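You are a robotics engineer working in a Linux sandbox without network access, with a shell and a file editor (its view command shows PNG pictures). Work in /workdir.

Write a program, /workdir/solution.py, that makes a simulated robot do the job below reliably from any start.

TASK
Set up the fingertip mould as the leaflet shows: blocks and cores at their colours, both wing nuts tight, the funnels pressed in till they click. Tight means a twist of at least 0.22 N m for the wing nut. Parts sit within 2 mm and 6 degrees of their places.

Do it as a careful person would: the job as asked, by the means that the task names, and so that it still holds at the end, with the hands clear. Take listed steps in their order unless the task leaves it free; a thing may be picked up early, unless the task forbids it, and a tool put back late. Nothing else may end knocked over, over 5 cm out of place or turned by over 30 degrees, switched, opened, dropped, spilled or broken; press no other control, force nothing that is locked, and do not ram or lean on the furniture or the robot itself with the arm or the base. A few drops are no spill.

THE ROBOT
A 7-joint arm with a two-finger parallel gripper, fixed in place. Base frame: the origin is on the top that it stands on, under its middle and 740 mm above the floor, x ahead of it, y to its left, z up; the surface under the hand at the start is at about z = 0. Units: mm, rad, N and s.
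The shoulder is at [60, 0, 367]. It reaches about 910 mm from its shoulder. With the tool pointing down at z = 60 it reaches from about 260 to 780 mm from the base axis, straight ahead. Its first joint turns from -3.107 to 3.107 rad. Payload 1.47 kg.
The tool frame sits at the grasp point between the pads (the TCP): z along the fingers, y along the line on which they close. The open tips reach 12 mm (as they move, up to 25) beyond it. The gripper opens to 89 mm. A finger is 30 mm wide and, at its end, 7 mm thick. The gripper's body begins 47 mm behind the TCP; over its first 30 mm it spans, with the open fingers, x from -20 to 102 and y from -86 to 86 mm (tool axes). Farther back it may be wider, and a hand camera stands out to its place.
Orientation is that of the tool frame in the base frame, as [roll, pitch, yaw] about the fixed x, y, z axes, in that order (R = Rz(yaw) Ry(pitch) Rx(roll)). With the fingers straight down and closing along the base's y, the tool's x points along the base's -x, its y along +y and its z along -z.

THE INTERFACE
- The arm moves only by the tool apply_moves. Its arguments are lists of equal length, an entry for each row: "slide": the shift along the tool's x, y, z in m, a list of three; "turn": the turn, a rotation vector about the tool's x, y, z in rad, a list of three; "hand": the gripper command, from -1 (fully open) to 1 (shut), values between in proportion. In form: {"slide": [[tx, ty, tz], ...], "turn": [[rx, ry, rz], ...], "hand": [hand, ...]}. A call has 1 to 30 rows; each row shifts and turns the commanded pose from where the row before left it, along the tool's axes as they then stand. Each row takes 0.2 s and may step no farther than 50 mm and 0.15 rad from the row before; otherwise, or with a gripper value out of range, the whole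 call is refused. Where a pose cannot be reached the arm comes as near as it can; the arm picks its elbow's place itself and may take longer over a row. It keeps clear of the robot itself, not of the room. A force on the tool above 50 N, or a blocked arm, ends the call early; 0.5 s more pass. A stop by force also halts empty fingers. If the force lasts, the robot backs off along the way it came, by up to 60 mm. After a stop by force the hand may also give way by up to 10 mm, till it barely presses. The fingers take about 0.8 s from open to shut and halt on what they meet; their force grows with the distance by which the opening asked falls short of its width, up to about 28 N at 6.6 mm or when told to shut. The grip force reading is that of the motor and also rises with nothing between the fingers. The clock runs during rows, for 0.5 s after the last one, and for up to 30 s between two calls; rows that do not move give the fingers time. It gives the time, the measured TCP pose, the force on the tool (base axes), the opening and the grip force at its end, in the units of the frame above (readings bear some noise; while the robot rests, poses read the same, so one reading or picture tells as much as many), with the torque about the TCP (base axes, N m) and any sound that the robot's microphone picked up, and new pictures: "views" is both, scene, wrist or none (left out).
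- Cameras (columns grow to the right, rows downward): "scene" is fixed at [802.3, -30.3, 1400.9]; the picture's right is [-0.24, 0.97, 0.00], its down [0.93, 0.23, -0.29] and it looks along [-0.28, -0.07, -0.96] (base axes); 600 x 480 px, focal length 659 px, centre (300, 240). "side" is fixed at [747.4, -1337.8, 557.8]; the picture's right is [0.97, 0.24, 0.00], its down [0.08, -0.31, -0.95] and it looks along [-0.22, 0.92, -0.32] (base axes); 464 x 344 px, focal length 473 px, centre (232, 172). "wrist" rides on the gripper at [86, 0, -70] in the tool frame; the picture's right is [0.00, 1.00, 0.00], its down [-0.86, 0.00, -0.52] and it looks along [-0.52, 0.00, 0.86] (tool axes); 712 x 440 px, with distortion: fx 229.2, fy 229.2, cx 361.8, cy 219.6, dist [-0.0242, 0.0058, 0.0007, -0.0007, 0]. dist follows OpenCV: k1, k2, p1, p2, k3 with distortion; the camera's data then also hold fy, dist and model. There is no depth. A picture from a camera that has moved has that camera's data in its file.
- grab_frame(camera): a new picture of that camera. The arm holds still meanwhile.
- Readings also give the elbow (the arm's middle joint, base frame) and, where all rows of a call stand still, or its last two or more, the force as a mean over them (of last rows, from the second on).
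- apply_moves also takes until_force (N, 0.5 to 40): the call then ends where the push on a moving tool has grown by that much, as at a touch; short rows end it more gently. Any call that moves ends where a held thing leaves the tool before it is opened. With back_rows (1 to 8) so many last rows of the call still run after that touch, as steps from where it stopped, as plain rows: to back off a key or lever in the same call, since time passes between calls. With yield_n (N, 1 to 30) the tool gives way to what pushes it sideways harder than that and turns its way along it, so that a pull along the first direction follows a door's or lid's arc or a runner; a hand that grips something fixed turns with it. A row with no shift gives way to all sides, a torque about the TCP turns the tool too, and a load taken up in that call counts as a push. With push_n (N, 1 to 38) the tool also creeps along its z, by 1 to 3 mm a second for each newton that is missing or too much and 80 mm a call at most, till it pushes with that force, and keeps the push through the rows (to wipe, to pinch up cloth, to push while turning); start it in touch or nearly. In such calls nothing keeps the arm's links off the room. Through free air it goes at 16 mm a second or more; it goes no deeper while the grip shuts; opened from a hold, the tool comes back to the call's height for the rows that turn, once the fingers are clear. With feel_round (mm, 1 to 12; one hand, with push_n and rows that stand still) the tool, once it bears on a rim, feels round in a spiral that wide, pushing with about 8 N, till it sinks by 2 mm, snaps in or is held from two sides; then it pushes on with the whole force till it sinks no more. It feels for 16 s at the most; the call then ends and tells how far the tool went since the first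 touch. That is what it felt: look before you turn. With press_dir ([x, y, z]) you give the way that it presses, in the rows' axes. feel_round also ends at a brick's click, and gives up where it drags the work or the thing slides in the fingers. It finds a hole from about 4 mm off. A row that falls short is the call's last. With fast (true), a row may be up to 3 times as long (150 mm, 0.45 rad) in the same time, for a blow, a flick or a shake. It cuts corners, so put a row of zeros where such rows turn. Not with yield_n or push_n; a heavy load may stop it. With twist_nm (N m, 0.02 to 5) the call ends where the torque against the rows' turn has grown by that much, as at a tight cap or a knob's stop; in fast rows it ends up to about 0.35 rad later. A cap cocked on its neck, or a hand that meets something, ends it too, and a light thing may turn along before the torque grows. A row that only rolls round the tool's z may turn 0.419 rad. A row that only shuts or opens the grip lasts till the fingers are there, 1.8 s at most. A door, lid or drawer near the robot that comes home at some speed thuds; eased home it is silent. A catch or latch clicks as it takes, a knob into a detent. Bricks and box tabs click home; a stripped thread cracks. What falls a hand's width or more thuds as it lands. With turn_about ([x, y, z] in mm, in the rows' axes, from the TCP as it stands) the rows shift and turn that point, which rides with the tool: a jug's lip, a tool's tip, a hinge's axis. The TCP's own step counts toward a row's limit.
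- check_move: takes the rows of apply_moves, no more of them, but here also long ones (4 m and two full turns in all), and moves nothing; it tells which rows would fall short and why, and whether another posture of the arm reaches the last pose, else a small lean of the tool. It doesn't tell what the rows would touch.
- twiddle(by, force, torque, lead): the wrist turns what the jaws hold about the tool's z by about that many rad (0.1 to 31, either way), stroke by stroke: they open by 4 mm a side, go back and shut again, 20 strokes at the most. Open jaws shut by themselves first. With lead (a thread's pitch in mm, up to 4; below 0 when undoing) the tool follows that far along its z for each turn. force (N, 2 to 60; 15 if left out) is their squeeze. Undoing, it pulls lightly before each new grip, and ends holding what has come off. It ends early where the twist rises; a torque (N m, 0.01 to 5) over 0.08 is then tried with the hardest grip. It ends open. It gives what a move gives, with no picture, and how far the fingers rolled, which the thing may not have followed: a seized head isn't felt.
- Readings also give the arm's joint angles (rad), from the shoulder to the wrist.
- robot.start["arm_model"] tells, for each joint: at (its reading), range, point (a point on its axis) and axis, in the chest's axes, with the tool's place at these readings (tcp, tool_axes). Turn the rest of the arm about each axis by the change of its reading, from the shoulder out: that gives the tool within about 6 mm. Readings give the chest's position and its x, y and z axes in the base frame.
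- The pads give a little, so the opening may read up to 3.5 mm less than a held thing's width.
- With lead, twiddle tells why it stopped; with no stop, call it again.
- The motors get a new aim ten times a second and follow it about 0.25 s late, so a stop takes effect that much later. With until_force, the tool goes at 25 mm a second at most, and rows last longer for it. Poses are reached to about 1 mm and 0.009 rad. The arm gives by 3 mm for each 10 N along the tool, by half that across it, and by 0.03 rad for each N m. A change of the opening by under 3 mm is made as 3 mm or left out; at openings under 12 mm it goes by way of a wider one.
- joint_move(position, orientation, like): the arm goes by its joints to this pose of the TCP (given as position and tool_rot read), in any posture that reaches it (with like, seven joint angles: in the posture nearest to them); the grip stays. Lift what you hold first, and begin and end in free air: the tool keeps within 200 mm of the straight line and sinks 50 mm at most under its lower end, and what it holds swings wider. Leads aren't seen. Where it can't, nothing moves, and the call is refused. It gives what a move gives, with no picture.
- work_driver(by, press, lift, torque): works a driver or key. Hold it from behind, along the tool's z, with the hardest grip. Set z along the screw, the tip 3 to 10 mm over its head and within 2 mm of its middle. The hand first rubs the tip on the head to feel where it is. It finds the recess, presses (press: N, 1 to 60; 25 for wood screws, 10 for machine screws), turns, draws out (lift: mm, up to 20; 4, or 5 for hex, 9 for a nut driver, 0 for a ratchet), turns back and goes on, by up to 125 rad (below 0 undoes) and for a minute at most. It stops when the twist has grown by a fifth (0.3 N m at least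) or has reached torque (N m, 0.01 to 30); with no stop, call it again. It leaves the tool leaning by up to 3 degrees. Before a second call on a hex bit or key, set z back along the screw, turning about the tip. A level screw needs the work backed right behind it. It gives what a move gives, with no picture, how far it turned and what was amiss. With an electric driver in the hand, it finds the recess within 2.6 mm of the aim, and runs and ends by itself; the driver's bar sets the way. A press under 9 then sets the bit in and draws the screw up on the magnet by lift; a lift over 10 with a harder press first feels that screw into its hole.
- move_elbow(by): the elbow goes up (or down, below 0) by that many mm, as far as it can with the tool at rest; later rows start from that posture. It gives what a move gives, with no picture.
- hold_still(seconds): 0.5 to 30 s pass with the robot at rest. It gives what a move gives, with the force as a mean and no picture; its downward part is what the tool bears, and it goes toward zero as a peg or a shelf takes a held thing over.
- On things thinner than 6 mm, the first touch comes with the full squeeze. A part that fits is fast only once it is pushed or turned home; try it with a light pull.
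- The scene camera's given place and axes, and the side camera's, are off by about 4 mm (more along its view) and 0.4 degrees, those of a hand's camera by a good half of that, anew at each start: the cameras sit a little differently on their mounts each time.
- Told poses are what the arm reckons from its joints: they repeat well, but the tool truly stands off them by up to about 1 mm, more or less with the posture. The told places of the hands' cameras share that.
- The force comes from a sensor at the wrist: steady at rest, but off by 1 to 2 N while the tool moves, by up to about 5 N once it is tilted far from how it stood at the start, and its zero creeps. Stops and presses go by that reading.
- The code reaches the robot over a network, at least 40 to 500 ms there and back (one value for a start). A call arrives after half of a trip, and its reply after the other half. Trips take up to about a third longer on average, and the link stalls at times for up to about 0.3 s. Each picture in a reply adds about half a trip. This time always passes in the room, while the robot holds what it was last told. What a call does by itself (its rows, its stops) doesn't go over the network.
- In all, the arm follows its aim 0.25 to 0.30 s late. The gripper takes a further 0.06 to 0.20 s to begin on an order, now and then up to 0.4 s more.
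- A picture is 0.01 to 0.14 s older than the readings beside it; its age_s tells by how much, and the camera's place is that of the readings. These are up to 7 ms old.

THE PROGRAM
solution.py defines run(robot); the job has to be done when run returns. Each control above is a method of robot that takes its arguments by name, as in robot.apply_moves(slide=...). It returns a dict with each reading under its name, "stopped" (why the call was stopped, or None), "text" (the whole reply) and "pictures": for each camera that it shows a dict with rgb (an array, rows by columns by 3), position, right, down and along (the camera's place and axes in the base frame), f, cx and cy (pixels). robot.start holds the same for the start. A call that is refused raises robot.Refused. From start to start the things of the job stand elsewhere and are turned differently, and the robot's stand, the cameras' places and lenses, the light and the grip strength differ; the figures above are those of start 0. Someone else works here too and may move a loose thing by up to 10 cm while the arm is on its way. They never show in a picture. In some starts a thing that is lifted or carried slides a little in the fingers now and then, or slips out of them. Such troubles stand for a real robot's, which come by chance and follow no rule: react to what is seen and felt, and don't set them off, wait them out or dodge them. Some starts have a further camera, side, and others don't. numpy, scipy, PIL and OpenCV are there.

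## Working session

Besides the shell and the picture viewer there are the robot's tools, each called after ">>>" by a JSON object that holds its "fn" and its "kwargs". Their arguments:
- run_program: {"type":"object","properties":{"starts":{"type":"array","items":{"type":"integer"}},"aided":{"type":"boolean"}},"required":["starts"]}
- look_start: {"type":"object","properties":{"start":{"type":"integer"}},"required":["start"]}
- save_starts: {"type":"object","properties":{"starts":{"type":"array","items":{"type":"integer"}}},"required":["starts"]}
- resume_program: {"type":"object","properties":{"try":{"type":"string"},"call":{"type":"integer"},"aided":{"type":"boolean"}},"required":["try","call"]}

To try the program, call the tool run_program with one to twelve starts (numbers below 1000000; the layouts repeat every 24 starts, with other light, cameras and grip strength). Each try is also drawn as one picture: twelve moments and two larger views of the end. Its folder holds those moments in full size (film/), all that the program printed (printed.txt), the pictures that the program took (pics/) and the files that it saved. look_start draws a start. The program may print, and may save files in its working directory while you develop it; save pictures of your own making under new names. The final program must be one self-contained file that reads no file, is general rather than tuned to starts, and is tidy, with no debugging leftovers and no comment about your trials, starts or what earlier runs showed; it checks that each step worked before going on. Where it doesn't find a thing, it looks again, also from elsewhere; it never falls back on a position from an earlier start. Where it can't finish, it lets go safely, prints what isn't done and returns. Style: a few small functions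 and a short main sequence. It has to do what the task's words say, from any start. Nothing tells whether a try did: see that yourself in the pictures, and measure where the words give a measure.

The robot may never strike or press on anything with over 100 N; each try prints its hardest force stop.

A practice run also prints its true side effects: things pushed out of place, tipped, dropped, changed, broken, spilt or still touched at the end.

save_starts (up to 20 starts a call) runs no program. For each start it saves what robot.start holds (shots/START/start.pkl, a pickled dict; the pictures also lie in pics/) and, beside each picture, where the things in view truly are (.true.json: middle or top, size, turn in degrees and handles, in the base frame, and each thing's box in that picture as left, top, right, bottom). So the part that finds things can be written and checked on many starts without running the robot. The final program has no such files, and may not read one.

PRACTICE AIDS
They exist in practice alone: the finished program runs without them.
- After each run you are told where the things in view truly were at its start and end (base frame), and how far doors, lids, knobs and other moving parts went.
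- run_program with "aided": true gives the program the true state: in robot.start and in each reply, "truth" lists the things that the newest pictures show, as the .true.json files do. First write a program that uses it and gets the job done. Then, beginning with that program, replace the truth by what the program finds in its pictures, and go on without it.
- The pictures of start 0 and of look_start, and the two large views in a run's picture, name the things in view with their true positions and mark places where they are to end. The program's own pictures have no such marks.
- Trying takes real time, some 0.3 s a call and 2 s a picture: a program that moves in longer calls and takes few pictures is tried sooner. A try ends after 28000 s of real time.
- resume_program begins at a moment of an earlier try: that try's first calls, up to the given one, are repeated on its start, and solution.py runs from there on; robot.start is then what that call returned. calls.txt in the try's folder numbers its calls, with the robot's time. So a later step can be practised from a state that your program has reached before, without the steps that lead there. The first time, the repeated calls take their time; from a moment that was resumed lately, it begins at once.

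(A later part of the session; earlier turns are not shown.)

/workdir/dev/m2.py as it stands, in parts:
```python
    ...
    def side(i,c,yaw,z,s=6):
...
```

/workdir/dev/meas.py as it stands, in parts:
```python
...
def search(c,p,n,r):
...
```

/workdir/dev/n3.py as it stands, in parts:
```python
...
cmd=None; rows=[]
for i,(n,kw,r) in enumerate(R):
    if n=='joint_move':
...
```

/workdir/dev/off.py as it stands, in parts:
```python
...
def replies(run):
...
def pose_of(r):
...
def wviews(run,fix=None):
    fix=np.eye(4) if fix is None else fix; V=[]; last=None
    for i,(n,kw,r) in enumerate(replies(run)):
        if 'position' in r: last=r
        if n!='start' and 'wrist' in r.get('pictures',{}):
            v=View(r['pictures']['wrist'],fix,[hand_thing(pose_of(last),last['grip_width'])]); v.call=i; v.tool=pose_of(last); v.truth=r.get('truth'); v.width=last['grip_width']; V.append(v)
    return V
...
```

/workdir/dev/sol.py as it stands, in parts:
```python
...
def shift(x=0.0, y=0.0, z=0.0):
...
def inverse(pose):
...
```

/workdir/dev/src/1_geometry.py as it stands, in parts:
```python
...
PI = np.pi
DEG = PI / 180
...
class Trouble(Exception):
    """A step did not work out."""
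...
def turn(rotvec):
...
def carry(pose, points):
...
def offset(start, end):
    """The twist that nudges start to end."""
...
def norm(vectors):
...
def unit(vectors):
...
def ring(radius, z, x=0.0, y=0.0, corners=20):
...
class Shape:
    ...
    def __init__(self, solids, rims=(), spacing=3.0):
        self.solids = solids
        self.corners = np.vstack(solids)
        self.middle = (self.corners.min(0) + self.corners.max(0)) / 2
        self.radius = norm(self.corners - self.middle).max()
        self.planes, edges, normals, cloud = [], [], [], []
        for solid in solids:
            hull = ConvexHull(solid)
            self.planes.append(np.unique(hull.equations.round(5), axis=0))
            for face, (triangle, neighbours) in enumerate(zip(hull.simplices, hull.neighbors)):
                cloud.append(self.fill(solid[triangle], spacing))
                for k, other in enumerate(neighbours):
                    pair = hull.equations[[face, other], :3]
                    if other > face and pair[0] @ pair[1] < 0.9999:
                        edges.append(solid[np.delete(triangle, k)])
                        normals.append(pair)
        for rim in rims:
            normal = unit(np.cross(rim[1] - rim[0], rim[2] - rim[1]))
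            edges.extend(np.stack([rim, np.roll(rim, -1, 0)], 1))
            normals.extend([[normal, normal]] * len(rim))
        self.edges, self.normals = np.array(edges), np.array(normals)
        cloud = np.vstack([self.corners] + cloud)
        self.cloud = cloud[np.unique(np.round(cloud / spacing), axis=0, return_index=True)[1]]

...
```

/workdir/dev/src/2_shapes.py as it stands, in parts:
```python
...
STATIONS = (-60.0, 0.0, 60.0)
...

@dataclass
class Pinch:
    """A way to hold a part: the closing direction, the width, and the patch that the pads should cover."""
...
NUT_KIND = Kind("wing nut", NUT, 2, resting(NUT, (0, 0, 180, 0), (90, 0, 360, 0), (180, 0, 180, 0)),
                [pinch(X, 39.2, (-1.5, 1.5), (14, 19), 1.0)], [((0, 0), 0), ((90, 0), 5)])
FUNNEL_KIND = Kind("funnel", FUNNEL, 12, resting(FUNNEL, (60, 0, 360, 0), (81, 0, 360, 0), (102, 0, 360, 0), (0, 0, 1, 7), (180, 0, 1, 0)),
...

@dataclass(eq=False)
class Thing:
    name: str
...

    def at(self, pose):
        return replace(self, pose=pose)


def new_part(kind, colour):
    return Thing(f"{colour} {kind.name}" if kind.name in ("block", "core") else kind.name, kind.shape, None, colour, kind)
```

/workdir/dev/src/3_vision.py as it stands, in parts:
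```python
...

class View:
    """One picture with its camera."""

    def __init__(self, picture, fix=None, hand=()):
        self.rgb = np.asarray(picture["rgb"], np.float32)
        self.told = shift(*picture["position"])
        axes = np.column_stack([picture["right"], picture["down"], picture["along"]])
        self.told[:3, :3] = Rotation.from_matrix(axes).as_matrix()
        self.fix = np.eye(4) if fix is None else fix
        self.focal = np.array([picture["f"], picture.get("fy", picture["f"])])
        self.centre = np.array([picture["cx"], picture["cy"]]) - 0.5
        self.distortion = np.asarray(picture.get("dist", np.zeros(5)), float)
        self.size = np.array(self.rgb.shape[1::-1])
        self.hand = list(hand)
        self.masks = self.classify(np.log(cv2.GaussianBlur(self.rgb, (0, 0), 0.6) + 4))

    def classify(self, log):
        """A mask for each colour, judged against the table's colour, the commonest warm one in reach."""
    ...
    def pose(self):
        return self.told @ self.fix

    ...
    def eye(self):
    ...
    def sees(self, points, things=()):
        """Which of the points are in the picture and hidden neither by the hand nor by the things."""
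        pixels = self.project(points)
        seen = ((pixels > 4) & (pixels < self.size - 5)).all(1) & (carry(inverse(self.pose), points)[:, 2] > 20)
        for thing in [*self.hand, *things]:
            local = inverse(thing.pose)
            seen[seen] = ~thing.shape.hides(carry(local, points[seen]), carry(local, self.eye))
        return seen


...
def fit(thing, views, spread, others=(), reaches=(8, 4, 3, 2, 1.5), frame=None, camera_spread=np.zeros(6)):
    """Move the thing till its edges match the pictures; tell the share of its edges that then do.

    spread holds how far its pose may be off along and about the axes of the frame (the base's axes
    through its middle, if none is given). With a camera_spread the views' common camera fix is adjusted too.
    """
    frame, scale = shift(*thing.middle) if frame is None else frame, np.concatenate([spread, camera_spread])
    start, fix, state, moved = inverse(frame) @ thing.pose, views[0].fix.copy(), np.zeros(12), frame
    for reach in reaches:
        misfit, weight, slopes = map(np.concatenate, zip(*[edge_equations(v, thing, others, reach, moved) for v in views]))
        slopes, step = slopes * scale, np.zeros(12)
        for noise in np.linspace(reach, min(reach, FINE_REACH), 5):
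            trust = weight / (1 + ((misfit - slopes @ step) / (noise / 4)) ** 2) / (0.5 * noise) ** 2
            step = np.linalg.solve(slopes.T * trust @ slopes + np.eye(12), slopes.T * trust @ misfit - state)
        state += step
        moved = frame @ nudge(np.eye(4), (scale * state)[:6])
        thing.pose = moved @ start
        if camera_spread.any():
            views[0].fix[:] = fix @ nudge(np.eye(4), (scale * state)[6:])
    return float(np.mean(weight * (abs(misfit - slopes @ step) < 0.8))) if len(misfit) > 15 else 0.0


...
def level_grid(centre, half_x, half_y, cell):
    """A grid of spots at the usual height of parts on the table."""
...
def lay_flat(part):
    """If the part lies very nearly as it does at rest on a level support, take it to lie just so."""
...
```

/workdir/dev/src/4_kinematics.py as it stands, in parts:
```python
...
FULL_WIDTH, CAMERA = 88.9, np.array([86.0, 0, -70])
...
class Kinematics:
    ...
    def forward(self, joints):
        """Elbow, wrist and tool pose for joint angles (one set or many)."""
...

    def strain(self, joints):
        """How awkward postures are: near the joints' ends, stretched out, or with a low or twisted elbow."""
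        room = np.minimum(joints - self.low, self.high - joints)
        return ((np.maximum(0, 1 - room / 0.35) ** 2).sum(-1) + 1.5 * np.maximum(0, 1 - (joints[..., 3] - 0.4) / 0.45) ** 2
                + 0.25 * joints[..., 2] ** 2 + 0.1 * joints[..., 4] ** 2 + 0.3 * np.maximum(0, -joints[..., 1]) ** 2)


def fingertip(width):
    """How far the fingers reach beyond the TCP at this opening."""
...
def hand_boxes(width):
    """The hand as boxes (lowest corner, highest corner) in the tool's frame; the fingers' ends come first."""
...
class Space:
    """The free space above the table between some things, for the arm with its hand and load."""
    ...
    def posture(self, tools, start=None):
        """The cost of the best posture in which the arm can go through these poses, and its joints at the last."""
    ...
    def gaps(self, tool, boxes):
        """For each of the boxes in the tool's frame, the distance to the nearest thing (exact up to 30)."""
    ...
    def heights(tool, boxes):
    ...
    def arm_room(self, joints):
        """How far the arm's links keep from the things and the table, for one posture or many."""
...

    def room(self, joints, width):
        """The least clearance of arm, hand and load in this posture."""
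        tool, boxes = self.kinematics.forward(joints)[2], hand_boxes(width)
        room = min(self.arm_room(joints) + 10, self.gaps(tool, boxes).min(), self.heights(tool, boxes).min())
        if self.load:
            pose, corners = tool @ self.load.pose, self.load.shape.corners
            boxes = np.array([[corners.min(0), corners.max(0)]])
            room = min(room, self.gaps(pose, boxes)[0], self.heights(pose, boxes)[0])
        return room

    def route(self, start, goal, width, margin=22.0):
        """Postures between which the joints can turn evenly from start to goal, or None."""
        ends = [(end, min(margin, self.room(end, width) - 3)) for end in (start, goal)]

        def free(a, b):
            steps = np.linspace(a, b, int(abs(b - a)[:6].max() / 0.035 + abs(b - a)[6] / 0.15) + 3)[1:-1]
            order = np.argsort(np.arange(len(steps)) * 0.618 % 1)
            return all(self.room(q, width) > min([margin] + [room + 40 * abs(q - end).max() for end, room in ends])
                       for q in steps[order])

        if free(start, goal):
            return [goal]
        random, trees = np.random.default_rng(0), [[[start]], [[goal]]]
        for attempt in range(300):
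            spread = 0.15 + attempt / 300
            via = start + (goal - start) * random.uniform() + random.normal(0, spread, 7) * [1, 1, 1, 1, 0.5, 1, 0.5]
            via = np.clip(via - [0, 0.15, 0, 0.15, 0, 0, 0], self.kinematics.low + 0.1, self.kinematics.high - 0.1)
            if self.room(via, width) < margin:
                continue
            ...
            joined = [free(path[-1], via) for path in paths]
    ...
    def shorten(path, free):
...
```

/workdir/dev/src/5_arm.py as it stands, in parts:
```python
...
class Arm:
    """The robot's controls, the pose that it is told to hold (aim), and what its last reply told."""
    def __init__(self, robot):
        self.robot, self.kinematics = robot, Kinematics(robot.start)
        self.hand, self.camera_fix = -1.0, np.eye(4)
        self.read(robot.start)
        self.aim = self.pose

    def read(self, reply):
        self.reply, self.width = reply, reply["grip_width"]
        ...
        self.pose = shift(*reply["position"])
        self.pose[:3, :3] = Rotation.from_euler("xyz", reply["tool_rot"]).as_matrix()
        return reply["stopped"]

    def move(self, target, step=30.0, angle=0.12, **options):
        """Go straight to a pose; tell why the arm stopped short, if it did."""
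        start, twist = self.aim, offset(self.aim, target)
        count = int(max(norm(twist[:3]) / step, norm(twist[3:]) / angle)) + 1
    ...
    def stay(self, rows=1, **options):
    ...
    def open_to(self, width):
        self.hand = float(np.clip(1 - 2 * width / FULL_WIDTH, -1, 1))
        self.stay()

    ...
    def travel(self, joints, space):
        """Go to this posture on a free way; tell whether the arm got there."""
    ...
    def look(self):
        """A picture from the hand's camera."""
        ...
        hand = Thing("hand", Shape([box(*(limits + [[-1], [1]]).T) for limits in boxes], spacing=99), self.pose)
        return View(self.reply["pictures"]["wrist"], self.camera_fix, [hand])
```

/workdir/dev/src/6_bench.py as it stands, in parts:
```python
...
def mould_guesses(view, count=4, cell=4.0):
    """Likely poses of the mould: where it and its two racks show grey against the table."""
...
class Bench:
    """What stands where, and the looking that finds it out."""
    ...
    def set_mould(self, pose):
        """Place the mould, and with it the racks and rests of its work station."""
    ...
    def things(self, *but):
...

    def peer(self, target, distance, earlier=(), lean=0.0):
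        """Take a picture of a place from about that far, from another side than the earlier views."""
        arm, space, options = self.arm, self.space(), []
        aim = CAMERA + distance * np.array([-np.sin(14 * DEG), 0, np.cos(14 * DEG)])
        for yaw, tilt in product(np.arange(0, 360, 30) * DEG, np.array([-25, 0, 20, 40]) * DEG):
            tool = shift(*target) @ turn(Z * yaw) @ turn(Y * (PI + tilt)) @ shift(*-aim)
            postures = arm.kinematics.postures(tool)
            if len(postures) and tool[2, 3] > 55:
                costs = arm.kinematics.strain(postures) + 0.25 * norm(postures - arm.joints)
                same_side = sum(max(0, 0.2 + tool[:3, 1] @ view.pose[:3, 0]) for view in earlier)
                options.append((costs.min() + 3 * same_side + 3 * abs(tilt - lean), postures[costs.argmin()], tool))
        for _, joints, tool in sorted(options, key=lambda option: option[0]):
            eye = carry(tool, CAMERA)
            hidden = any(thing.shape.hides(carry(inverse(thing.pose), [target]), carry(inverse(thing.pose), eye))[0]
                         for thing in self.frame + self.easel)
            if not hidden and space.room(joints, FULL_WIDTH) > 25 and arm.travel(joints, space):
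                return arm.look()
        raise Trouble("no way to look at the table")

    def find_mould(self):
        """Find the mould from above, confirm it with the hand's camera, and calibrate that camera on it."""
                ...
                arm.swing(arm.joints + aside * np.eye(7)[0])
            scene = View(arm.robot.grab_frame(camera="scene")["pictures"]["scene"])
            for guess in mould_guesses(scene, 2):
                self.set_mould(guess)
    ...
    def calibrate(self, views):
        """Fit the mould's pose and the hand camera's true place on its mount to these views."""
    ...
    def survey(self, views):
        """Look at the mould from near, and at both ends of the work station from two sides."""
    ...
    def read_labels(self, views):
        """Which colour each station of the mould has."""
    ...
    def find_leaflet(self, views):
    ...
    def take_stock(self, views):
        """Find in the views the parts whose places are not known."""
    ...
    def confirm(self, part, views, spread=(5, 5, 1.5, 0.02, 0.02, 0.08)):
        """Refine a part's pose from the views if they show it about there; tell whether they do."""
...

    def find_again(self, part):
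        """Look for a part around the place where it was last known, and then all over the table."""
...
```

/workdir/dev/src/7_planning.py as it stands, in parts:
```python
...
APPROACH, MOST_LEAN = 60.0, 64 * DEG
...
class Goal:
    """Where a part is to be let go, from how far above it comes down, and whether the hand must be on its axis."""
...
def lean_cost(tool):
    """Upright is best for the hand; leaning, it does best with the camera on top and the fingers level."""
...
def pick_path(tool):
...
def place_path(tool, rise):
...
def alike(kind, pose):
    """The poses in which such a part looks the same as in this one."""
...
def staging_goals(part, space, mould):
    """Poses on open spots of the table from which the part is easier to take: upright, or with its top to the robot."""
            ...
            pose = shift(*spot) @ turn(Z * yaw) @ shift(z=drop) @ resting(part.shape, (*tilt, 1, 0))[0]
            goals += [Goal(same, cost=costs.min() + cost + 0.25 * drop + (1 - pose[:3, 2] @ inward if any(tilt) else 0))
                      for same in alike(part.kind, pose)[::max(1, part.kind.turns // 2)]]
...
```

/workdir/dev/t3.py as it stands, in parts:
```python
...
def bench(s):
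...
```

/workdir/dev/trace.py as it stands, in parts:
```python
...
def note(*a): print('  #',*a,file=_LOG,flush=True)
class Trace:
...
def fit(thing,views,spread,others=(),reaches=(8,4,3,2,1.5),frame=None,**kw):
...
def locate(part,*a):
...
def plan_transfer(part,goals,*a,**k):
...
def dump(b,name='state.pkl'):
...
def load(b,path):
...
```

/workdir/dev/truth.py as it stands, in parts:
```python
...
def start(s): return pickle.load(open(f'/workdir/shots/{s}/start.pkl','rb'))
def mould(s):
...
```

```bash
cd /workdir/dev; cat t1.py
python3 - <<'E'
s=open('src/3_vision.py').read()
s=s.replace('''class View:
    """One picture with its camera."""

    def __init__(self, picture, fix=None, hand=()):
        self.rgb = np.asarray(picture["rgb"], np.float32)
        self.told = shift(*picture["position"])
        axes = np.column_stack([picture["right"], picture["down"], picture["along"]])
        self.told[:3, :3] = Rotation.from_matrix(axes).as_matrix()
        self.fix = np.eye(4) if fix is None else fix
''','''def camera_pose(picture):
    pose = shift(*picture["position"])
    pose[:3, :3] = Rotation.from_matrix(np.column_stack([picture["right"], picture["down"], picture["along"]])).as_matrix()
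    return pose


class View:
    """One picture with its camera, which sits on a carrier in the pose given by mount."""

    def __init__(self, picture, carrier, mount, hand=()):
        self.rgb, self.carrier, self.mount = np.asarray(picture["rgb"], np.float32), carrier, mount
''').replace("return self.told @ self.fix","return self.carrier @ self.mount").replace("views[0].fix","views[0].mount").replace("start, fix, state","start, mount, state").replace("= fix @ nudge","= mount @ nudge").replace("common camera fix","common camera mount")
open('src/3_vision.py','w').write(s)
s=open('src/5_arm.py').read()
s=s.replace("""        self.hand, self.camera_fix = -1.0, np.eye(4)
        self.read(robot.start)
        self.aim = self.pose
""","""        self.read(robot.start)
        self.aim, self.hand = self.pose, -1.0
        self.mount = inverse(self.pose) @ camera_pose(robot.start["pictures"]["wrist"])
""").replace('["wrist"], self.camera_fix, [hand])','["wrist"], self.pose, self.mount, [hand])')
s+='''
    def overview(self):
        """A picture from the fixed camera above the table."""
        picture = self.robot.grab_frame(camera="scene")["pictures"]["scene"]
        return View(picture, np.eye(4), camera_pose(picture))
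'''
open('src/5_arm.py','w').write(s)
s=open('src/6_bench.py').read()
s=s.replace('''            scene = View(arm.robot.grab_frame(camera="scene")["pictures"]["scene"])
            for guess in mould_guesses(scene, 2):''','''            for guess in mould_guesses(arm.overview(), 2):''')
open('src/6_bench.py','w').write(s)
s=open('trace.py').read().replace('camera_fix','mount'); open('trace.py','w').write(s)
s=open('off.py').read()
s=s.replace("fix=np.eye(4) if fix is None else fix; V=[]; last=None","V=[]; last=None; R=replies(run)\n    if fix is None: fix=inverse(pose_of(R[0][2]))@camera_pose(R[0][2]['pictures']['wrist'])").replace("enumerate(replies(run))","enumerate(R)").replace("View(r['pictures']['wrist'],fix,[","View(r['pictures']['wrist'],pose_of(last),fix,[")
open('off.py','w').write(s)
E
./build.sh trace.py e4.py
cat > t1.py <<'E'
from off import *
from multiprocessing import Pool
cv2.setNumThreads(1)
C=pickle.load(open('cals.pkl','rb'))
def one(s):
    c=dict(C[s]); V=wviews(c['run']); b=Bench(None); b.set_mould(c['mould']); b.calibrate(V); b.calibrate(V)
    o,u,v,yaw=truth.mould(s); c.update(mould=b.mould.pose,fix=V[0].mount); print(s,b.mould.pose[:3,3]-[*o,0],V[0].mount[:3,3],flush=True); return s,c
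if __name__=='__main__': pickle.dump(dict(Pool(2).map(one,range(24))),open('cals.pkl','wb'))
E
OMP_NUM_THREADS=1 python3 t1.py | sort -n
```

```text
from bundle import *
b,C=closeups('012'); b1,C1=closeups('011')
for i,yaw in ((5,150),(6,130),(7,-131)):
    p=b.parts[i]
    print(p.name,[round((v.eye-p.middle)@[-np.sin(yaw*DEG),np.cos(yaw*DEG),0]) for v in C[i]])
G=[]
for i in (5,6,7):
    p=b.parts[i]; V=[C[i][k] for k in (0,1,2)]+[C1[i][0]]; fit(p,V,[3,3,2,.01,.01,.1],b.frame); G.append((p,V,b.frame))
mk=lambda a: Shape([slab(a[0],a[1],(a[2],42)),np.vstack([oblong(a[3],a[4],a[2]),oblong(a[5],a[6],a[7])])],spacing=99)
a,E=bundle(mk,[30,18,30.5,13,7,13,7,0.5],G)
vis.save('b',[zoom(v,[t],t.middle,40,4,gain=1.4) for v,t,O in E][4:],4)
for i in (2,3,4):
    p=b1.parts[i]; p.pose=p.pose@shift(z=36)@turn(X*PI) if p.pose[2,2]<0 else p.pose
    V=C1[i][:2]+C.get(i,C1[i][2:])[:3]; fit(p,V,[3,3,2,.01,.01,.1],b.frame)
    bundle(lambda a: Shape([slab(a[0],a[1],(a[2],36),radius=1)],[oblong(a[3],a[4],36,a[5],a[6],radius=5)],spacing=99),[44,50,0,11+4*i,39.5,0,0],[(p,V,b.frame)],2)
1275 ../solution.py
0 [-0.789 -0.557 -0.639] [ 83.789  -0.752 -66.292]
1 [ 0.173 -1.111 -0.678] [ 86.557   0.459 -68.88 ]
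2 [0.104 0.366 0.391] [ 86.677   0.276 -72.416]
3 [-0.77  -0.126 -0.537] [ 83.943  -0.216 -70.598]
4 [ 0.138 -0.187 -0.591] [ 87.833  -0.773 -74.809]
5 [-0.083  0.294  0.125] [ 82.603   0.684 -66.494]
6 [-0.713 -0.049 -0.622] [ 84.285  -0.019 -72.128]
7 [-0.153  0.416  0.059] [ 83.179  -2.747 -68.484]
8 [-0.285  0.166  0.068] [ 83.528   0.91  -70.437]
9 [ 0.032  0.218 -0.376] [ 87.625   1.683 -69.438]
10 [-0.457  0.02   0.703] [ 84.702  -2.808 -69.668]
11 [ 0.264 -0.712 -0.152] [ 83.567   0.255 -71.783]
12 [-0.343 -0.274  0.186] [ 84.035  -0.336 -68.992]
13 [-0.382 -2.011  0.47 ] [ 89.092  -1.029 -73.981]
14 [-0.823  0.252 -0.181] [ 83.12    1.982 -65.4  ]
15 [-0.087  0.545  0.064] [ 84.91   -1.034 -72.361]
16 [-1.004  0.327 -0.525] [ 83.832  -0.347 -68.857]
17 [0.016 0.23  0.543] [ 87.925   1.49  -73.189]
18 [ 0.346 -0.937  0.009] [ 85.898   0.473 -67.841]
19 [-0.755  0.69  -0.413] [ 86.796  -1.641 -70.655]
20 [-0.177 -0.766  0.329] [ 83.688   0.881 -73.232]
21 [ 0.17  -0.325  1.135] [ 85.564  -0.886 -72.117]
22 [ 0.01  -0.533 -0.631] [ 84.623  -0.848 -70.367]
23 [0.446 0.444 0.61 ] [ 83.645   1.032 -70.286]
```

>>> {"fn": "run_program", "kwargs": {"starts": [9], "aided": true}}

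```text
start 9: the program crashed; ended at 78 s after 29 calls; force stops 0; side effects: none; picture: runs/018_start9/film.png
truly, at the start (base frame, mm): cavity block middle [191.0, 327.0, 18.0], turned -118.0 degrees; finger core middle [288.0, 269.0, 21.0], turned -107.0 degrees; cavity block middle [266.0, 388.0, 18.0], turned -95.0 degrees; finger core middle [386.0, 439.0, 21.0], turned -110.0 degrees; cavity block middle [171.0, 159.0, 18.0], turned -52.0 degrees; finger core middle [355.0, 352.0, 21.0], turned 105.0 degrees; core plate middle [425.0, 280.0, 16.0], turned -90.0 degrees; keeper bar middle [425.0, -120.0, 17.0], turned -90.0 degrees; wing nut middle [216.0, -133.0, 9.0], turned -46.0 degrees; wing nut middle [277.0, -342.0, 9.0], turned -11.0 degrees; pouring funnel middle [314.0, -73.0, 11.0], turned 90.0 degrees; pouring funnel middle [396.0, -193.0, 11.0], turned -8.0 degrees; pouring funnel middle [296.0, -285.0, 12.0], turned -80.0 degrees; leaflet middle [575.0, 110.0, 133.0], turned -93.0 degrees
truly, at the end (base frame, mm): cavity block middle [200.0, 343.0, 18.0], turned -126.0 degrees; finger core middle [288.0, 269.0, 21.0], turned -107.0 degrees; cavity block middle [266.0, 388.0, 18.0], turned -95.0 degrees; finger core middle [386.0, 439.0, 21.0], turned -110.0 degrees; cavity block middle [171.0, 159.0, 18.0], turned -52.0 degrees; finger core middle [355.0, 352.0, 21.0], turned 105.0 degrees; core plate middle [425.0, 280.0, 16.0], turned -90.0 degrees; keeper bar middle [425.0, -120.0, 17.0], turned -90.0 degrees; wing nut middle [216.0, -133.0, 9.0], turned -46.0 degrees; wing nut middle [277.0, -342.0, 9.0], turned -11.0 degrees; pouring funnel middle [314.0, -73.0, 11.0], turned 90.0 degrees; pouring funnel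 middle [396.0, -193.0, 11.0], turned -8.0 degrees; pouring funnel middle [296.0, -285.0, 12.0], turned -80.0 degrees; leaflet middle [575.0, 110.0, 133.0], turned -93.0 degrees
Traceback (most recent call last):
  File "solution.py", line 1272, in run
    h.pick(p); tool=h.hover(sup); left=h.lower(tool,start); note('left',left)
                    ~~~~~~~^^^^^
  File "solution.py", line 1197, in hover
    self.check_hold()
    ~~~~~~~~~~~~~~~^^
  File "solution.py", line 1178, in check_hold
    raise Trouble(f"the {part.name} slipped out")
<run_path>.Trouble: the red block slipped out
```

```bash
cd /workdir/dev; tail -n 12 ../runs/018_start9/calls.log | cut -c1-260; sed -n 40,50p ../runs/016_start12/calls.txt
```

```text
  # ===== red block
  # plan red block 2 cost 1.6 w50 open66.0 rel60.0 lean 0,0 tcp[ 0.    0.   40.08] 3.8s
21 apply n=1 d=[0,0,0] h=-0.48 -> [266.6,-218.4,258.9] [-0.3,0.1,-0.1] [-0.01,-0.04,0.0] 66.0 ['mean force: [-0.24, 0.02, 0.01]']
22 joint  -> [392.5,66.4,184.1] [-0.1,0.1,-0.1] [-0.02,-0.02,0.0] 66.0 
23 joint  -> [190.6,327.4,99.5] [-0.2,-0.3,0.1] [0.05,-0.03,0.0] 66.0 
24 apply n=1 d=[0,0,0] h=-0.48 -> [191.0,327.1,99.7] [-0.2,-0.1,-0.2] [0.03,-0.03,0.0] 66.0 ['mean force: [-0.33, 0.0, 0.04]']
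  # fit red block 0.98 [-0.12 -0.59 -0.85] [-0.    0.15  0.27]
25 apply n=1 d=[-0.6,0.2,25.0] h=-0.48 t=[-0.0,0.0,-0.0] -> [190.9,326.9,74.9] [-0.2,0.1,-0.1] [-0.01,-0.03,0.0] 66.0 
26 apply until_force=6 n=5 d=[0.0,0.0,35.0] h=-0.48 -> [190.8,326.6,39.7] [-0.1,-0.3,-0.1] [0.03,-0.01,0.0] 66.0 
27 apply n=1 d=[0,0,0] h=1.0 -> [190.7,326.8,40.2] [-0.4,-0.1,0.7] [0.02,-0.02,0.0] 50.0 ['mean force: [-0.24, 0.05, 0.27]']
28 apply n=3 d=[-0.0,-0.0,-28.0] h=1.0 -> [191.0,326.6,68.2] [-0.2,0.4,-0.2] [-0.05,-0.03,0.0] 50.0 
29 apply n=1 d=[0.0,-0.0,-25.0] h=1.0 -> [190.9,326.4,93.5] [-0.3,-0.1,-0.1] [0.01,-0.04,0.0] 39.1 ['stopped in row 1: the held thing left the tool; the commanded pose is now the measured one']
40 83.7 s apply_moves
41 84.6 s apply_moves
42 84.8 s grab_frame
43 88.8 s joint_move
44 90.9 s joint_move
45 92.6 s apply_moves
46 93.5 s apply_moves
47 94.4 s apply_moves
48 95.4 s apply_moves
49 95.6 s grab_frame
50 96.6 s apply_moves
```

```bash
cd /workdir/dev; python3 - <<'E'
s=open('src/5_arm.py').read()
s=s.replace("""        self.robot, self.kinematics = robot, Kinematics(robot.start)
""","""        self.robot, self.kinematics, self.load_width = robot, Kinematics(robot.start), None
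""")
s=s.replace("""        self.pose[:3, :3] = Rotation.from_euler("xyz", reply["tool_rot"]).as_matrix()
        return reply["stopped"]
""","""        self.pose[:3, :3] = Rotation.from_euler("xyz", reply["tool_rot"]).as_matrix()
        if self.load_width and (self.width < self.load_width - 4.5 or "left the tool" in reply["text"]):
            self.aim, self.load_width = self.pose, None
            raise Trouble("the part slipped out of the fingers")
        return reply["stopped"]
""")
s=s.replace("""        self.hand = float(np.clip(1 - 2 * width / FULL_WIDTH, -1, 1))
""","""        self.hand, self.load_width = float(np.clip(1 - 2 * width / FULL_WIDTH, -1, 1)), None
""")
open('src/5_arm.py','w').write(s)

s=open('src/4_kinematics.py').read()
a=s.index("    def room(self, joints, width):"); b=s.index("    def route(")
s=s[:a]+'''    def hand_room(self, tool, width):
        """The least clearance of the hand and its load in this pose."""
        bodies = [(tool, hand_boxes(width))] + ([(tool @ self.load.pose, self.load.shape.boxes)] if self.load else [])
        return min(min(self.gaps(pose, boxes).min(), self.heights(pose, boxes).min()) for pose, boxes in bodies)

    def room(self, joints, width):
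        """The least clearance of arm, hand and load in this posture."""
        return min(self.arm_room(joints) + 10, self.hand_room(self.kinematics.forward(joints)[2], width))

'''+s[b:]
s=s.replace("""        if free(start, goal):
            return [goal]
""","""        if free(start, goal):
            return [goal]
        for height in (70, 100, 130, 170, 220):
            path = [start, self.kinematics.raised(start, height), self.kinematics.raised(goal, height), goal]
            if all(free(a, b) for a, b in zip(path, path[1:])):
                return self.shorten(path, free)
""")
s=s.replace('''    def strain(self, joints):''','''    def raised(self, joints, height):
        """The posture nearest to this one in which the tool is moved straight up to that height, if it is lower."""
        tool = self.forward(joints)[2]
        postures = self.postures(shift(z=max(0, height - tool[2, 3])) @ tool, joints[6] + np.linspace(-0.4, 0.4, 17))
        return min(postures, key=lambda posture: norm(posture - joints), default=joints)

    def strain(self, joints):''')
open('src/4_kinematics.py','w').write(s)

s=open('src/1_geometry.py').read()
s=s.replace("""        self.radius = norm(""","""        self.boxes = np.array([[solid.min(0), solid.max(0)] for solid in solids])
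        self.radius = norm(""")
open('src/1_geometry.py','w').write(s)

s=open('src/2_shapes.py').read()
s=s.replace("[((0, 0), 0), ((90, 0), 5)])","[((0, 0), 0), ((15, 0), 0.4), ((-15, 0), 0.4), ((25, 0), 1.2), ((-25, 0), 1.2), ((90, 0), 5)])")
open('src/2_shapes.py','w').write(s)

s=open('src/7_planning.py').read()
s=s.replace("@dataclass\nclass Goal","@dataclass(eq=False)\nclass Goal")
s=s.replace("(1 - pose[:3, 2] @ inward if any(tilt) else 0)","(1 - pose[:3, 2] @ inward if max(tilt) > 45 else 0)")
s+='''

def way_out(space, tool, width):
    """Poses that lift the hand and its load clear: straight up if possible, else with a step to the side."""
    def cost(path):
        steps = np.vstack([np.linspace(a, b, 4)[1:] for a, b in zip([np.zeros(3)] + path, path)])
        squeeze = sum(max(0, min(6, step[2] / 3) - space.hand_room(shift(*step) @ tool, width)) for step in steps)
        return squeeze + norm(path[1] - path[0]) / 10 + (100 if len(space.kinematics.postures(shift(*path[-1]) @ tool)) == 0 else 0)

    sides = [np.zeros(3)] + [side for length in (20, 40, 65) for side in ring(length, 0, corners=8)]
    paths = [[Z * up, Z * up + side, Z * 45 + side] for side in sides for up in (24, 12, 3)]
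    best = paths[0] if cost(paths[0]) < 2 else min(paths, key=cost)
    return [shift(*step) @ tool for step in (best if best[1][:2].any() else best[2:])]
'''
open('src/7_planning.py','w').write(s)

s=open('src/6_bench.py').read()
a=s.index("    def peer("); b=s.index("    def find_mould(")
s=s[:a]+'''    def peer(self, target, distance, earlier=(), lean=0.0):
        """Take a picture of a place from about that far, from another side than the earlier views."""
        arm, space, options = self.arm, self.space(), []
        aim = CAMERA + distance * np.array([-np.sin(14 * DEG), 0, np.cos(14 * DEG)])
        around = target + ring(25, 5, corners=8)
        for yaw, tilt in product(np.arange(0, 360, 30) * DEG, np.array([-25, 0, 20, 40]) * DEG):
            tool = shift(*target) @ turn(Z * yaw) @ turn(Y * (PI + tilt)) @ shift(*-aim)
            postures, eye = arm.kinematics.postures(tool), carry(tool, CAMERA)
            if len(postures) and tool[2, 3] > 55:
                costs = arm.kinematics.strain(postures) + 0.25 * norm(postures - arm.joints)
                same_side = sum(max(0, 0.2 + unit(eye - target)[:2] @ unit(view.eye - target)[:2] * 2
                                    + tool[:3, 1] @ view.pose[:3, 0] / 2) for view in earlier)
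                hidden = np.any([thing.hides(around, eye) for thing in self.frame + self.easel], 0).mean()
                options.append((costs.min() + 3 * same_side + 3 * abs(tilt - lean) + 15 * hidden, postures[costs.argmin()]))
        for _, joints in sorted(options, key=lambda option: option[0]):
            if space.room(joints, FULL_WIDTH) > 25 and arm.travel(joints, space):
                return arm.look()
        raise Trouble("there is no way to look at the table")

'''+s[b:]
a=s.index("    def find_again(")
s=s[:a]+'''    def search(self, part):
        """Look all over the table for a part."""
        views = []
        for x, y in ((0, -120), (-300, -120), (-300, 90), (0, 90), (300, 90), (300, -120)):
            views += [self.peer(carry(self.mould.pose, [x, y, 0]), 320, lean=20 * DEG)]
            views += [self.peer(carry(self.mould.pose, [x, y, 0]), 320, views[-1:])]
            part.pose = locate(part, views, self.things(part), carry(self.mould.pose, level_grid((0, 0), 640, 420, 4)))
            if part.pose is not None:
                return
        raise Trouble(f"the {part.name} was not found")

    def inspect(self, part):
        """Find out from near and from two sides how a part and its neighbours lie."""
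        for _ in range(4):
            if part.pose is None:
                self.search(part)
            place, distance = part.middle * [1, 1, 0], 170 + part.shape.radius
            views = [self.peer(place, distance)]
            views += [self.peer(place, distance, views)]
            part.pose = locate(part, views, self.things(part), level_grid(place, 200, 200, 4))
            if part.pose is not None and norm((part.middle - place)[:2]) < 45:
                break
        else:
            raise Trouble(f"the {part.name} could not be made out")
        for other in self.parts:
            if other is not part and not other.placed and other.pose is not None and norm(other.middle - place) < 110:
                if not self.confirm(other, views, (1.5, 1.5, 0.5, 0.02, 0.02, 0.04)):
                    found = locate(other, views, self.things(other), level_grid(place, 200, 200, 4))
                    other.pose = other.pose if found is None else found
'''
open('src/6_bench.py','w').write(s)

s=open('src/2_shapes.py').read()
s=s.replace('''    def at(self, pose):
        return replace(self, pose=pose)
''','''    def at(self, pose):
        return replace(self, pose=pose)

    def hides(self, points, eye):
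        local = inverse(self.pose)
        return self.shape.hides(carry(local, points), carry(local, eye))
''')
open('src/2_shapes.py','w').write(s)
s=open('src/3_vision.py').read()
s=s.replace("""            local = inverse(thing.pose)
            seen[seen] = ~thing.shape.hides(carry(local, points[seen]), carry(local, self.eye))
""","""            seen[seen] = ~thing.hides(points[seen], self.eye)
""")
open('src/3_vision.py','w').write(s)
E
cat > src/8_skills.py <<'E'
# ------------------------------------------------------------------------------------ skills

def distance(part, pose, other):
    """How far the part's corners lie apart in two poses, at most."""
    return norm(carry(pose, part.shape.corners) - carry(other, part.shape.corners)).max()


class Hand:
    """Picking parts up and putting them down; held is the pose of the part in the tool's frame."""

    def __init__(self, arm, bench):
        self.arm, self.bench = arm, bench
        self.part = self.held = self.plan = None

    def space(self):
        return self.bench.space(self.part, load=self.part and self.part.at(self.held))

    def reach(self, path):
        """Bring the tool to the last pose of a path, in a posture that suits all of it."""
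        space = self.space()
        _, joints = space.posture(path, self.arm.joints)
        if joints is None or not self.arm.travel(joints, space):
            raise Trouble("there is no free way for the arm")

    def choose(self, part, goals):
        """The plan that takes the part to a goal, or else to a place where it can be taken better."""
        space = self.bench.space(part)
        plan = plan_transfer(part, goals, space)
        if plan is None or plan.cost > 9:
            plans = [plan, plan_transfer(part, staging_goals(part, space, self.bench.mould), space)]
            plan = min(filter(None, plans), key=lambda plan: plan.cost, default=None)
        if plan is None:
            raise Trouble(f"there is no way to take the {part.name}")
        return plan

    def fetch(self, part, goals):
        """Get the part into the fingers so that it can go to one of the goals, with regrasps on the way if need be."""
        for _ in range(7):
            self.bench.inspect(part)
            self.plan = self.choose(part, goals)
            if self.approach(part):
                self.pick(part)
                if self.plan.goal in goals:
                    return
                self.set_down()
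        raise Trouble(f"the {part.name} could not be taken")

    def approach(self, part):
        """Bring the open fingers before the part; tell whether a look from there shows it still in its place."""
        self.arm.open_to(self.plan.opening)
        self.reach(pick_path(part.pose @ self.plan.grasp))
        before = part.pose
        seen = self.bench.confirm(part, [self.arm.look()], (3, 3, 0.4, 0.01, 0.01, 0.05))
        lay_flat(part)
        return seen and distance(part, before, part.pose) < 3

    def pick(self, part):
        arm, tool = self.arm, part.pose @ self.plan.grasp
        arm.move(tool @ shift(z=-40))
        if arm.move(tool, step=8, until_force=6) and norm(offset(arm.pose, tool)[:3]) > 2.5:
            raise Trouble(f"the fingers met something beside the {part.name}")
        arm.open_to(0)
        if not -4.5 < arm.width - self.plan.width < 2:
            raise Trouble(f"the fingers missed the {part.name}")
        self.part, self.held, arm.load_width = part, inverse(self.plan.grasp), arm.width
        for pose in way_out(self.space(), arm.aim, arm.width):
            if arm.move(pose, step=10, until_force=20):
                raise Trouble(f"the {part.name} is caught")

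    def check_hold(self):
        """Look at how the part sits in the fingers, and return that view."""
        arm, part, view = self.arm, self.part, self.arm.look()
        frame = arm.pose @ shift(z=fingertip(arm.width) - 8)
        still, slid = part.at(arm.pose @ self.held), part.at(arm.pose @ self.held)
        shares = [fit(still, [view], [0.6, 0.2, 0.4, 0.005, 0.02, 0.005], frame=frame, reaches=(3, 2, 1.5)),
                  fit(slid, [view], [4, 0.2, 4, 0.01, 0.15, 0.01], frame=frame, reaches=(14, 6, 4, 3, 2, 1.5))]
        part.pose = slid.pose if shares[1] > shares[0] + 0.08 else still.pose
        self.held = inverse(arm.pose) @ part.pose
        return view

    def hover(self, support=None):
        """Bring the part above its goal and line it up by sight; return the tool's pose for the goal."""
        goal = self.plan.goal
        self.check_hold()
        self.reach(place_path(goal.pose @ inverse(self.held), goal.rise))
        view, pose = self.check_hold(), goal.pose
        if support:
            seen = support.at(support.pose)
            if fit(seen, [view], [1, 1, 0.4, 0.001, 0.001, 0.002], self.bench.things(support), (4, 3, 2, 1.5)) > 0.4:
                pose = seen.pose @ inverse(support.pose) @ pose
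        return pose @ inverse(self.held)

    def lower(self, tool, start, force=6.0):
        """Come straight down from that far above a pose till something is felt; tell how far above it that is."""
        self.arm.move(shift(z=start) @ tool)
        self.arm.move(shift(z=-2.5) @ tool, step=4, until_force=force)
        return self.arm.pose[2, 3] - tool[2, 3]

    def set_down(self):
        """Put the part down on the open table."""
        self.lower(self.hover(), 8, 4.0)
        self.let_go()

    def let_go(self):
        """Open the fingers and draw them back."""
        arm = self.arm
        if self.part:
            self.part.pose, self.part = arm.pose @ self.held, None
        arm.open_to(self.plan.release)
        arm.move(arm.aim @ shift(z=-APPROACH), step=15)

    def recover(self):
        """After a trouble: put down what is still held, and get the empty hand clear."""
        arm = self.arm
        if arm.load_width:
            arm.move(shift(z=45) @ arm.aim, step=10, until_force=20)
            self.check_hold()
            self.plan.goal = parking_goal(self.part, self.held, self.space(), self.bench.mould)
            self.set_down()
        elif self.part:
            self.part.pose, self.part = shift(*carry(arm.pose @ self.held, self.part.shape.middle) * [1, 1, 0]), None
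        elif self.plan:
            arm.open_to(self.plan.opening)
            arm.move(arm.aim @ shift(z=-APPROACH), step=15, until_force=15)
E
python3 - <<'E'
s=open('src/7_planning.py').read()
s=s.replace('''def way_out(''','''def parking_goal(part, held, space, mould):
    """The best open spot for a part that is already in the fingers."""
    def cost(goal):
        tool = goal.pose @ inverse(held)
        hand_free = Space.heights(tool, hand_boxes(0)[8:]).min() > 5 and lean_cost(tool) < np.inf
        return goal.cost + lean_cost(tool) + space.posture(place_path(tool, goal.rise))[0] if hand_free else np.inf

    return min(staging_goals(part, space, mould), key=cost)


def way_out(''')
open('src/7_planning.py','w').write(s)
E
cat > src/9_job.py <<'E'
# --------------------------------------------------------------------------------------- job

class Job:
    """The steps of the leaflet."""

    def __init__(self, robot):
        self.arm = Arm(robot)
        self.bench = Bench(self.arm)
        self.hand = Hand(self.arm, self.bench)

    def persist(self, step, part, *details):
        """Do a step with a part, beginning it anew after a trouble."""
        for tries_left in range(5, -1, -1):
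            try:
                step(part, *details)
                part.placed = True
                return
            except Trouble as trouble:
                print(f"{part.name}: {trouble}")
                self.hand.recover()
                if not tries_left:
                    raise

    def seat(self, part, support, place, depth):
        """Lower a part into its place on a support; depth is how far above that place it begins to engage."""
        arm, hand = self.arm, self.hand
        hand.fetch(part, [Goal(pose, depth + 16) for pose in alike(part.kind, support.pose @ place)])
        tool = hand.hover(support)
        left = hand.lower(tool, depth + 4, 8.0)
        if left > 1.5:
            arm.stay(3, push_n=12, feel_round=3, press_dir=(-Z @ arm.aim[:3, :3]).tolist())
            arm.aim = arm.pose
            left = arm.pose[2, 3] - tool[2, 3]
        if left > 1.5:
            raise Trouble("it did not go home")
        hand.let_go()
        self.bench.confirm(part, [arm.look()], (1.5, 1.5, 0.5, 0.005, 0.005, 0.02))
E
cat > e4.py <<'E'
def run(robot):
    t=_time.time(); robot=Trace(robot); j=Job(robot); b=j.bench
    V=b.survey(b.find_mould()); b.read_labels(V); b.find_leaflet(V); b.take_stock(V); dump(b,'s0.pkl')
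    jobs=[(p,b.mould,shift(x,0,8),16) for p,x in zip(b.blocks,STATIONS)]+[(b.plate,b.mould,shift(0,0,44),44)]+[(p,b.plate,shift(x,-7,-23),31) for p,x in zip(b.cores,STATIONS)]
    jobs+=[(b.bar,b.mould,shift(0,-7,63),25)]
    for k,(p,sup,at,depth) in enumerate(jobs):
        note('=====',p.name); j.persist(j.seat,p,sup,at,depth)
        print(p.name,(inverse(b.mould.pose)@p.pose)[:3,3],Trace.last.n,round(_time.time()-t)); dump(b,f's{k+1}.pkl')
E
./build.sh trace.py e4.py
```

```text
1393 ../solution.py
```

>>> {"fn": "run_program", "kwargs": {"starts": [9,8], "aided": true}}

```text
start 9: the program crashed; ended at 376 s after 175 calls; force stops 1, the hardest at 140 N; side effects: ft core yellow is still touched; ft plate is still touched; picture: runs/019_start9/film.png
truly, at the start (base frame, mm): cavity block middle [191.0, 327.0, 18.0], turned -118.0 degrees; finger core middle [288.0, 269.0, 21.0], turned -107.0 degrees; cavity block middle [266.0, 388.0, 18.0], turned -95.0 degrees; finger core middle [386.0, 439.0, 21.0], turned -110.0 degrees; cavity block middle [171.0, 159.0, 18.0], turned -52.0 degrees; finger core middle [355.0, 352.0, 21.0], turned 105.0 degrees; core plate middle [425.0, 280.0, 16.0], turned -90.0 degrees; keeper bar middle [425.0, -120.0, 17.0], turned -90.0 degrees; wing nut middle [216.0, -133.0, 9.0], turned -46.0 degrees; wing nut middle [277.0, -342.0, 9.0], turned -11.0 degrees; pouring funnel middle [314.0, -73.0, 11.0], turned 90.0 degrees; pouring funnel middle [396.0, -193.0, 11.0], turned -8.0 degrees; pouring funnel middle [296.0, -285.0, 12.0], turned -80.0 degrees; leaflet middle [575.0, 110.0, 133.0], turned -93.0 degrees
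truly, at the end (base frame, mm): cavity block middle [310.0, 140.0, 26.0], turned 90.0 degrees; finger core middle [302.0, 140.0, 43.0], turned -91.0 degrees; cavity block middle [310.0, 80.0, 26.0], turned 90.0 degrees; finger core middle [432.0, 387.0, 162.0], turned 157.0 degrees; cavity block middle [310.0, 20.0, 26.0], turned -90.0 degrees; finger core middle [355.0, 352.0, 21.0], turned 105.0 degrees; core plate middle [309.0, 80.0, 48.0], turned -90.0 degrees; keeper bar middle [425.0, -120.0, 17.0], turned -90.0 degrees; wing nut middle [216.0, -133.0, 9.0], turned -46.0 degrees; wing nut middle [277.0, -342.0, 9.0], turned -11.0 degrees; pouring funnel middle [314.0, -73.0, 11.0], turned 90.0 degrees; pouring funnel middle [396.0, -193.0, 11.0], turned -8.0 degrees; pouring funnel middle [296.0, -285.0, 12.0], turned -80.0 degrees; leaflet middle [575.0, 110.0, 133.0], turned -93.0 degrees
red block [-59.8    0.37   7.88] 41 90
yellow block [-0.12  0.19  8.22] 62 125
blue block [59.87 -0.44  8.37] 105 205
core plate [-0.09  0.19 44.56] 125 236
red core [-59.76  -7.28  22.15] 148 302
yellow core: it did not go home
Traceback (most recent call last):
  File "solution.py", line 1311, in persist
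    step(part, *details)
    ~~~~^^^^^^^^^^^^^^^^
  File "solution.py", line 1331, in seat
    raise Trouble("it did not go home")
<run_path>.Trouble: it did not go home

During handling of the above exception, another exception occurred:

Traceback (most recent call last):
  File "solution.py", line 1392, in run
    note('=====',p.name); j.persist(j.seat,p,sup,at,depth)
                          ~~~~~~~~~^^^^^^^^^^^^^^^^^^^^^^^
  File "solution.py", line 1316, in persist
    self.hand.recover()
    ~~~~~~~~~~~~~~~~~^^
  File "solution.py", line 1289, in recover
    self.set_down()
    ~~~~~~~~~~~~~^^
  File "solution.py", line 1271, in set_down
    self.lower(self.hover(), 8, 4.0)
               ~~~~~~~~~~^^
  File "solution.py", line 1255, in hover
    self.reach(place_path(goal.pose @ inverse(self.held), goal.rise))
    ~~~~~~~~~~^^^^^^^^^^^^^^^^^^^^^^^^^^^^^^^^^^^^^^^^^^^^^^^^^^^^^^^
  File "solution.py", line 1193, in reach
    raise Trouble("there is no free way for the arm")
<run_path>.Trouble: there is no free way for the arm

start 8: the program crashed; ended at 385 s after 210 calls; force stops 0; side effects: none; picture: runs/019_start8/film.png
truly, at the start (base frame, mm): cavity block middle [235.0, 360.0, 18.0], turned -86.0 degrees; finger core middle [206.0, 143.0, 21.0], turned 106.0 degrees; cavity block middle [179.0, 443.0, 18.0], turned -60.0 degrees; finger core middle [369.0, 462.0, 21.0], turned 20.0 degrees; cavity block middle [52.0, 251.0, 18.0], turned 20.0 degrees; finger core middle [217.0, 260.0, 21.0], turned 71.0 degrees; core plate middle [425.0, 280.0, 16.0], turned -90.0 degrees; keeper bar middle [425.0, -120.0, 17.0], turned -90.0 degrees; wing nut middle [181.0, -40.0, 9.0], turned 114.0 degrees; wing nut middle [166.0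, -159.0, 9.0], turned 56.0 degrees; pouring funnel middle [290.0, -159.0, 11.0], turned 178.0 degrees; pouring funnel middle [387.0, -217.0, 11.0], turned -21.0 degrees; pouring funnel middle [436.0, -329.0, 11.0], turned -150.0 degrees
truly, at the end (base frame, mm): cavity block middle [310.0, 140.0, 26.0], turned -90.0 degrees; finger core middle [206.0, 143.0, 21.0], turned 106.0 degrees; cavity block middle [310.0, 80.0, 26.0], turned 90.0 degrees; finger core middle [369.0, 462.0, 21.0], turned 20.0 degrees; cavity block middle [310.0, 20.0, 26.0], turned -89.0 degrees; finger core middle [217.0, 260.0, 21.0], turned 71.0 degrees; core plate middle [310.0, 80.0, 48.0], turned -90.0 degrees; keeper bar middle [425.0, -120.0, 17.0], turned -90.0 degrees; wing nut middle [181.0, -40.0, 9.0], turned 114.0 degrees; wing nut middle [166.0, -159.0, 9.0], turned 56.0 degrees; pouring funnel middle [290.0, -159.0, 11.0], turned 178.0 degrees; pouring funnel middle [387.0, -217.0, 11.0], turned -21.0 degrees; pouring funnel middle [436.0, -329.0, 11.0], turned -150.0 degrees; leaflet middle [581.0, 70.0, 133.0], turned -91.0 degrees
red block [-60.21   0.33   8.44] 41 88
yellow block [ 0.09 -0.06  8.1 ] 62 119
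blue block [59.02 -0.07  8.11] 102 196
core plate [-0.23  0.04 43.96] 122 226
red core: there is no free way for the arm
red core: there is no free way for the arm
red core: there is no free way for the arm
red core: there is no free way for the arm
red core: there is no free way for the arm
red core: there is no free way for the arm
Traceback (most recent call last):
  File "solution.py", line 1392, in run
    note('=====',p.name); j.persist(j.seat,p,sup,at,depth)
                          ~~~~~~~~~^^^^^^^^^^^^^^^^^^^^^^^
  File "solution.py", line 1311, in persist
    step(part, *details)
    ~~~~^^^^^^^^^^^^^^^^
  File "solution.py", line 1323, in seat
    hand.fetch(part, [Goal(pose, depth + 16) for pose in alike(part.kind, support.pose @ place)])
    ~~~~~~~~~~^^^^^^^^^^^^^^^^^^^^^^^^^^^^^^^^^^^^^^^^^^^^^^^^^^^^^^^^^^^^^^^^^^^^^^^^^^^^^^^^^^^
  File "solution.py", line 1211, in fetch
    if self.approach(part):
       ~~~~~~~~~~~~~^^^^^^
  File "solution.py", line 1221, in approach
    self.reach(pick_path(part.pose @ self.plan.grasp))
    ~~~~~~~~~~^^^^^^^^^^^^^^^^^^^^^^^^^^^^^^^^^^^^^^^^
  File "solution.py", line 1193, in reach
    raise Trouble("there is no free way for the arm")
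<run_path>.Trouble: there is no free way for the arm
```

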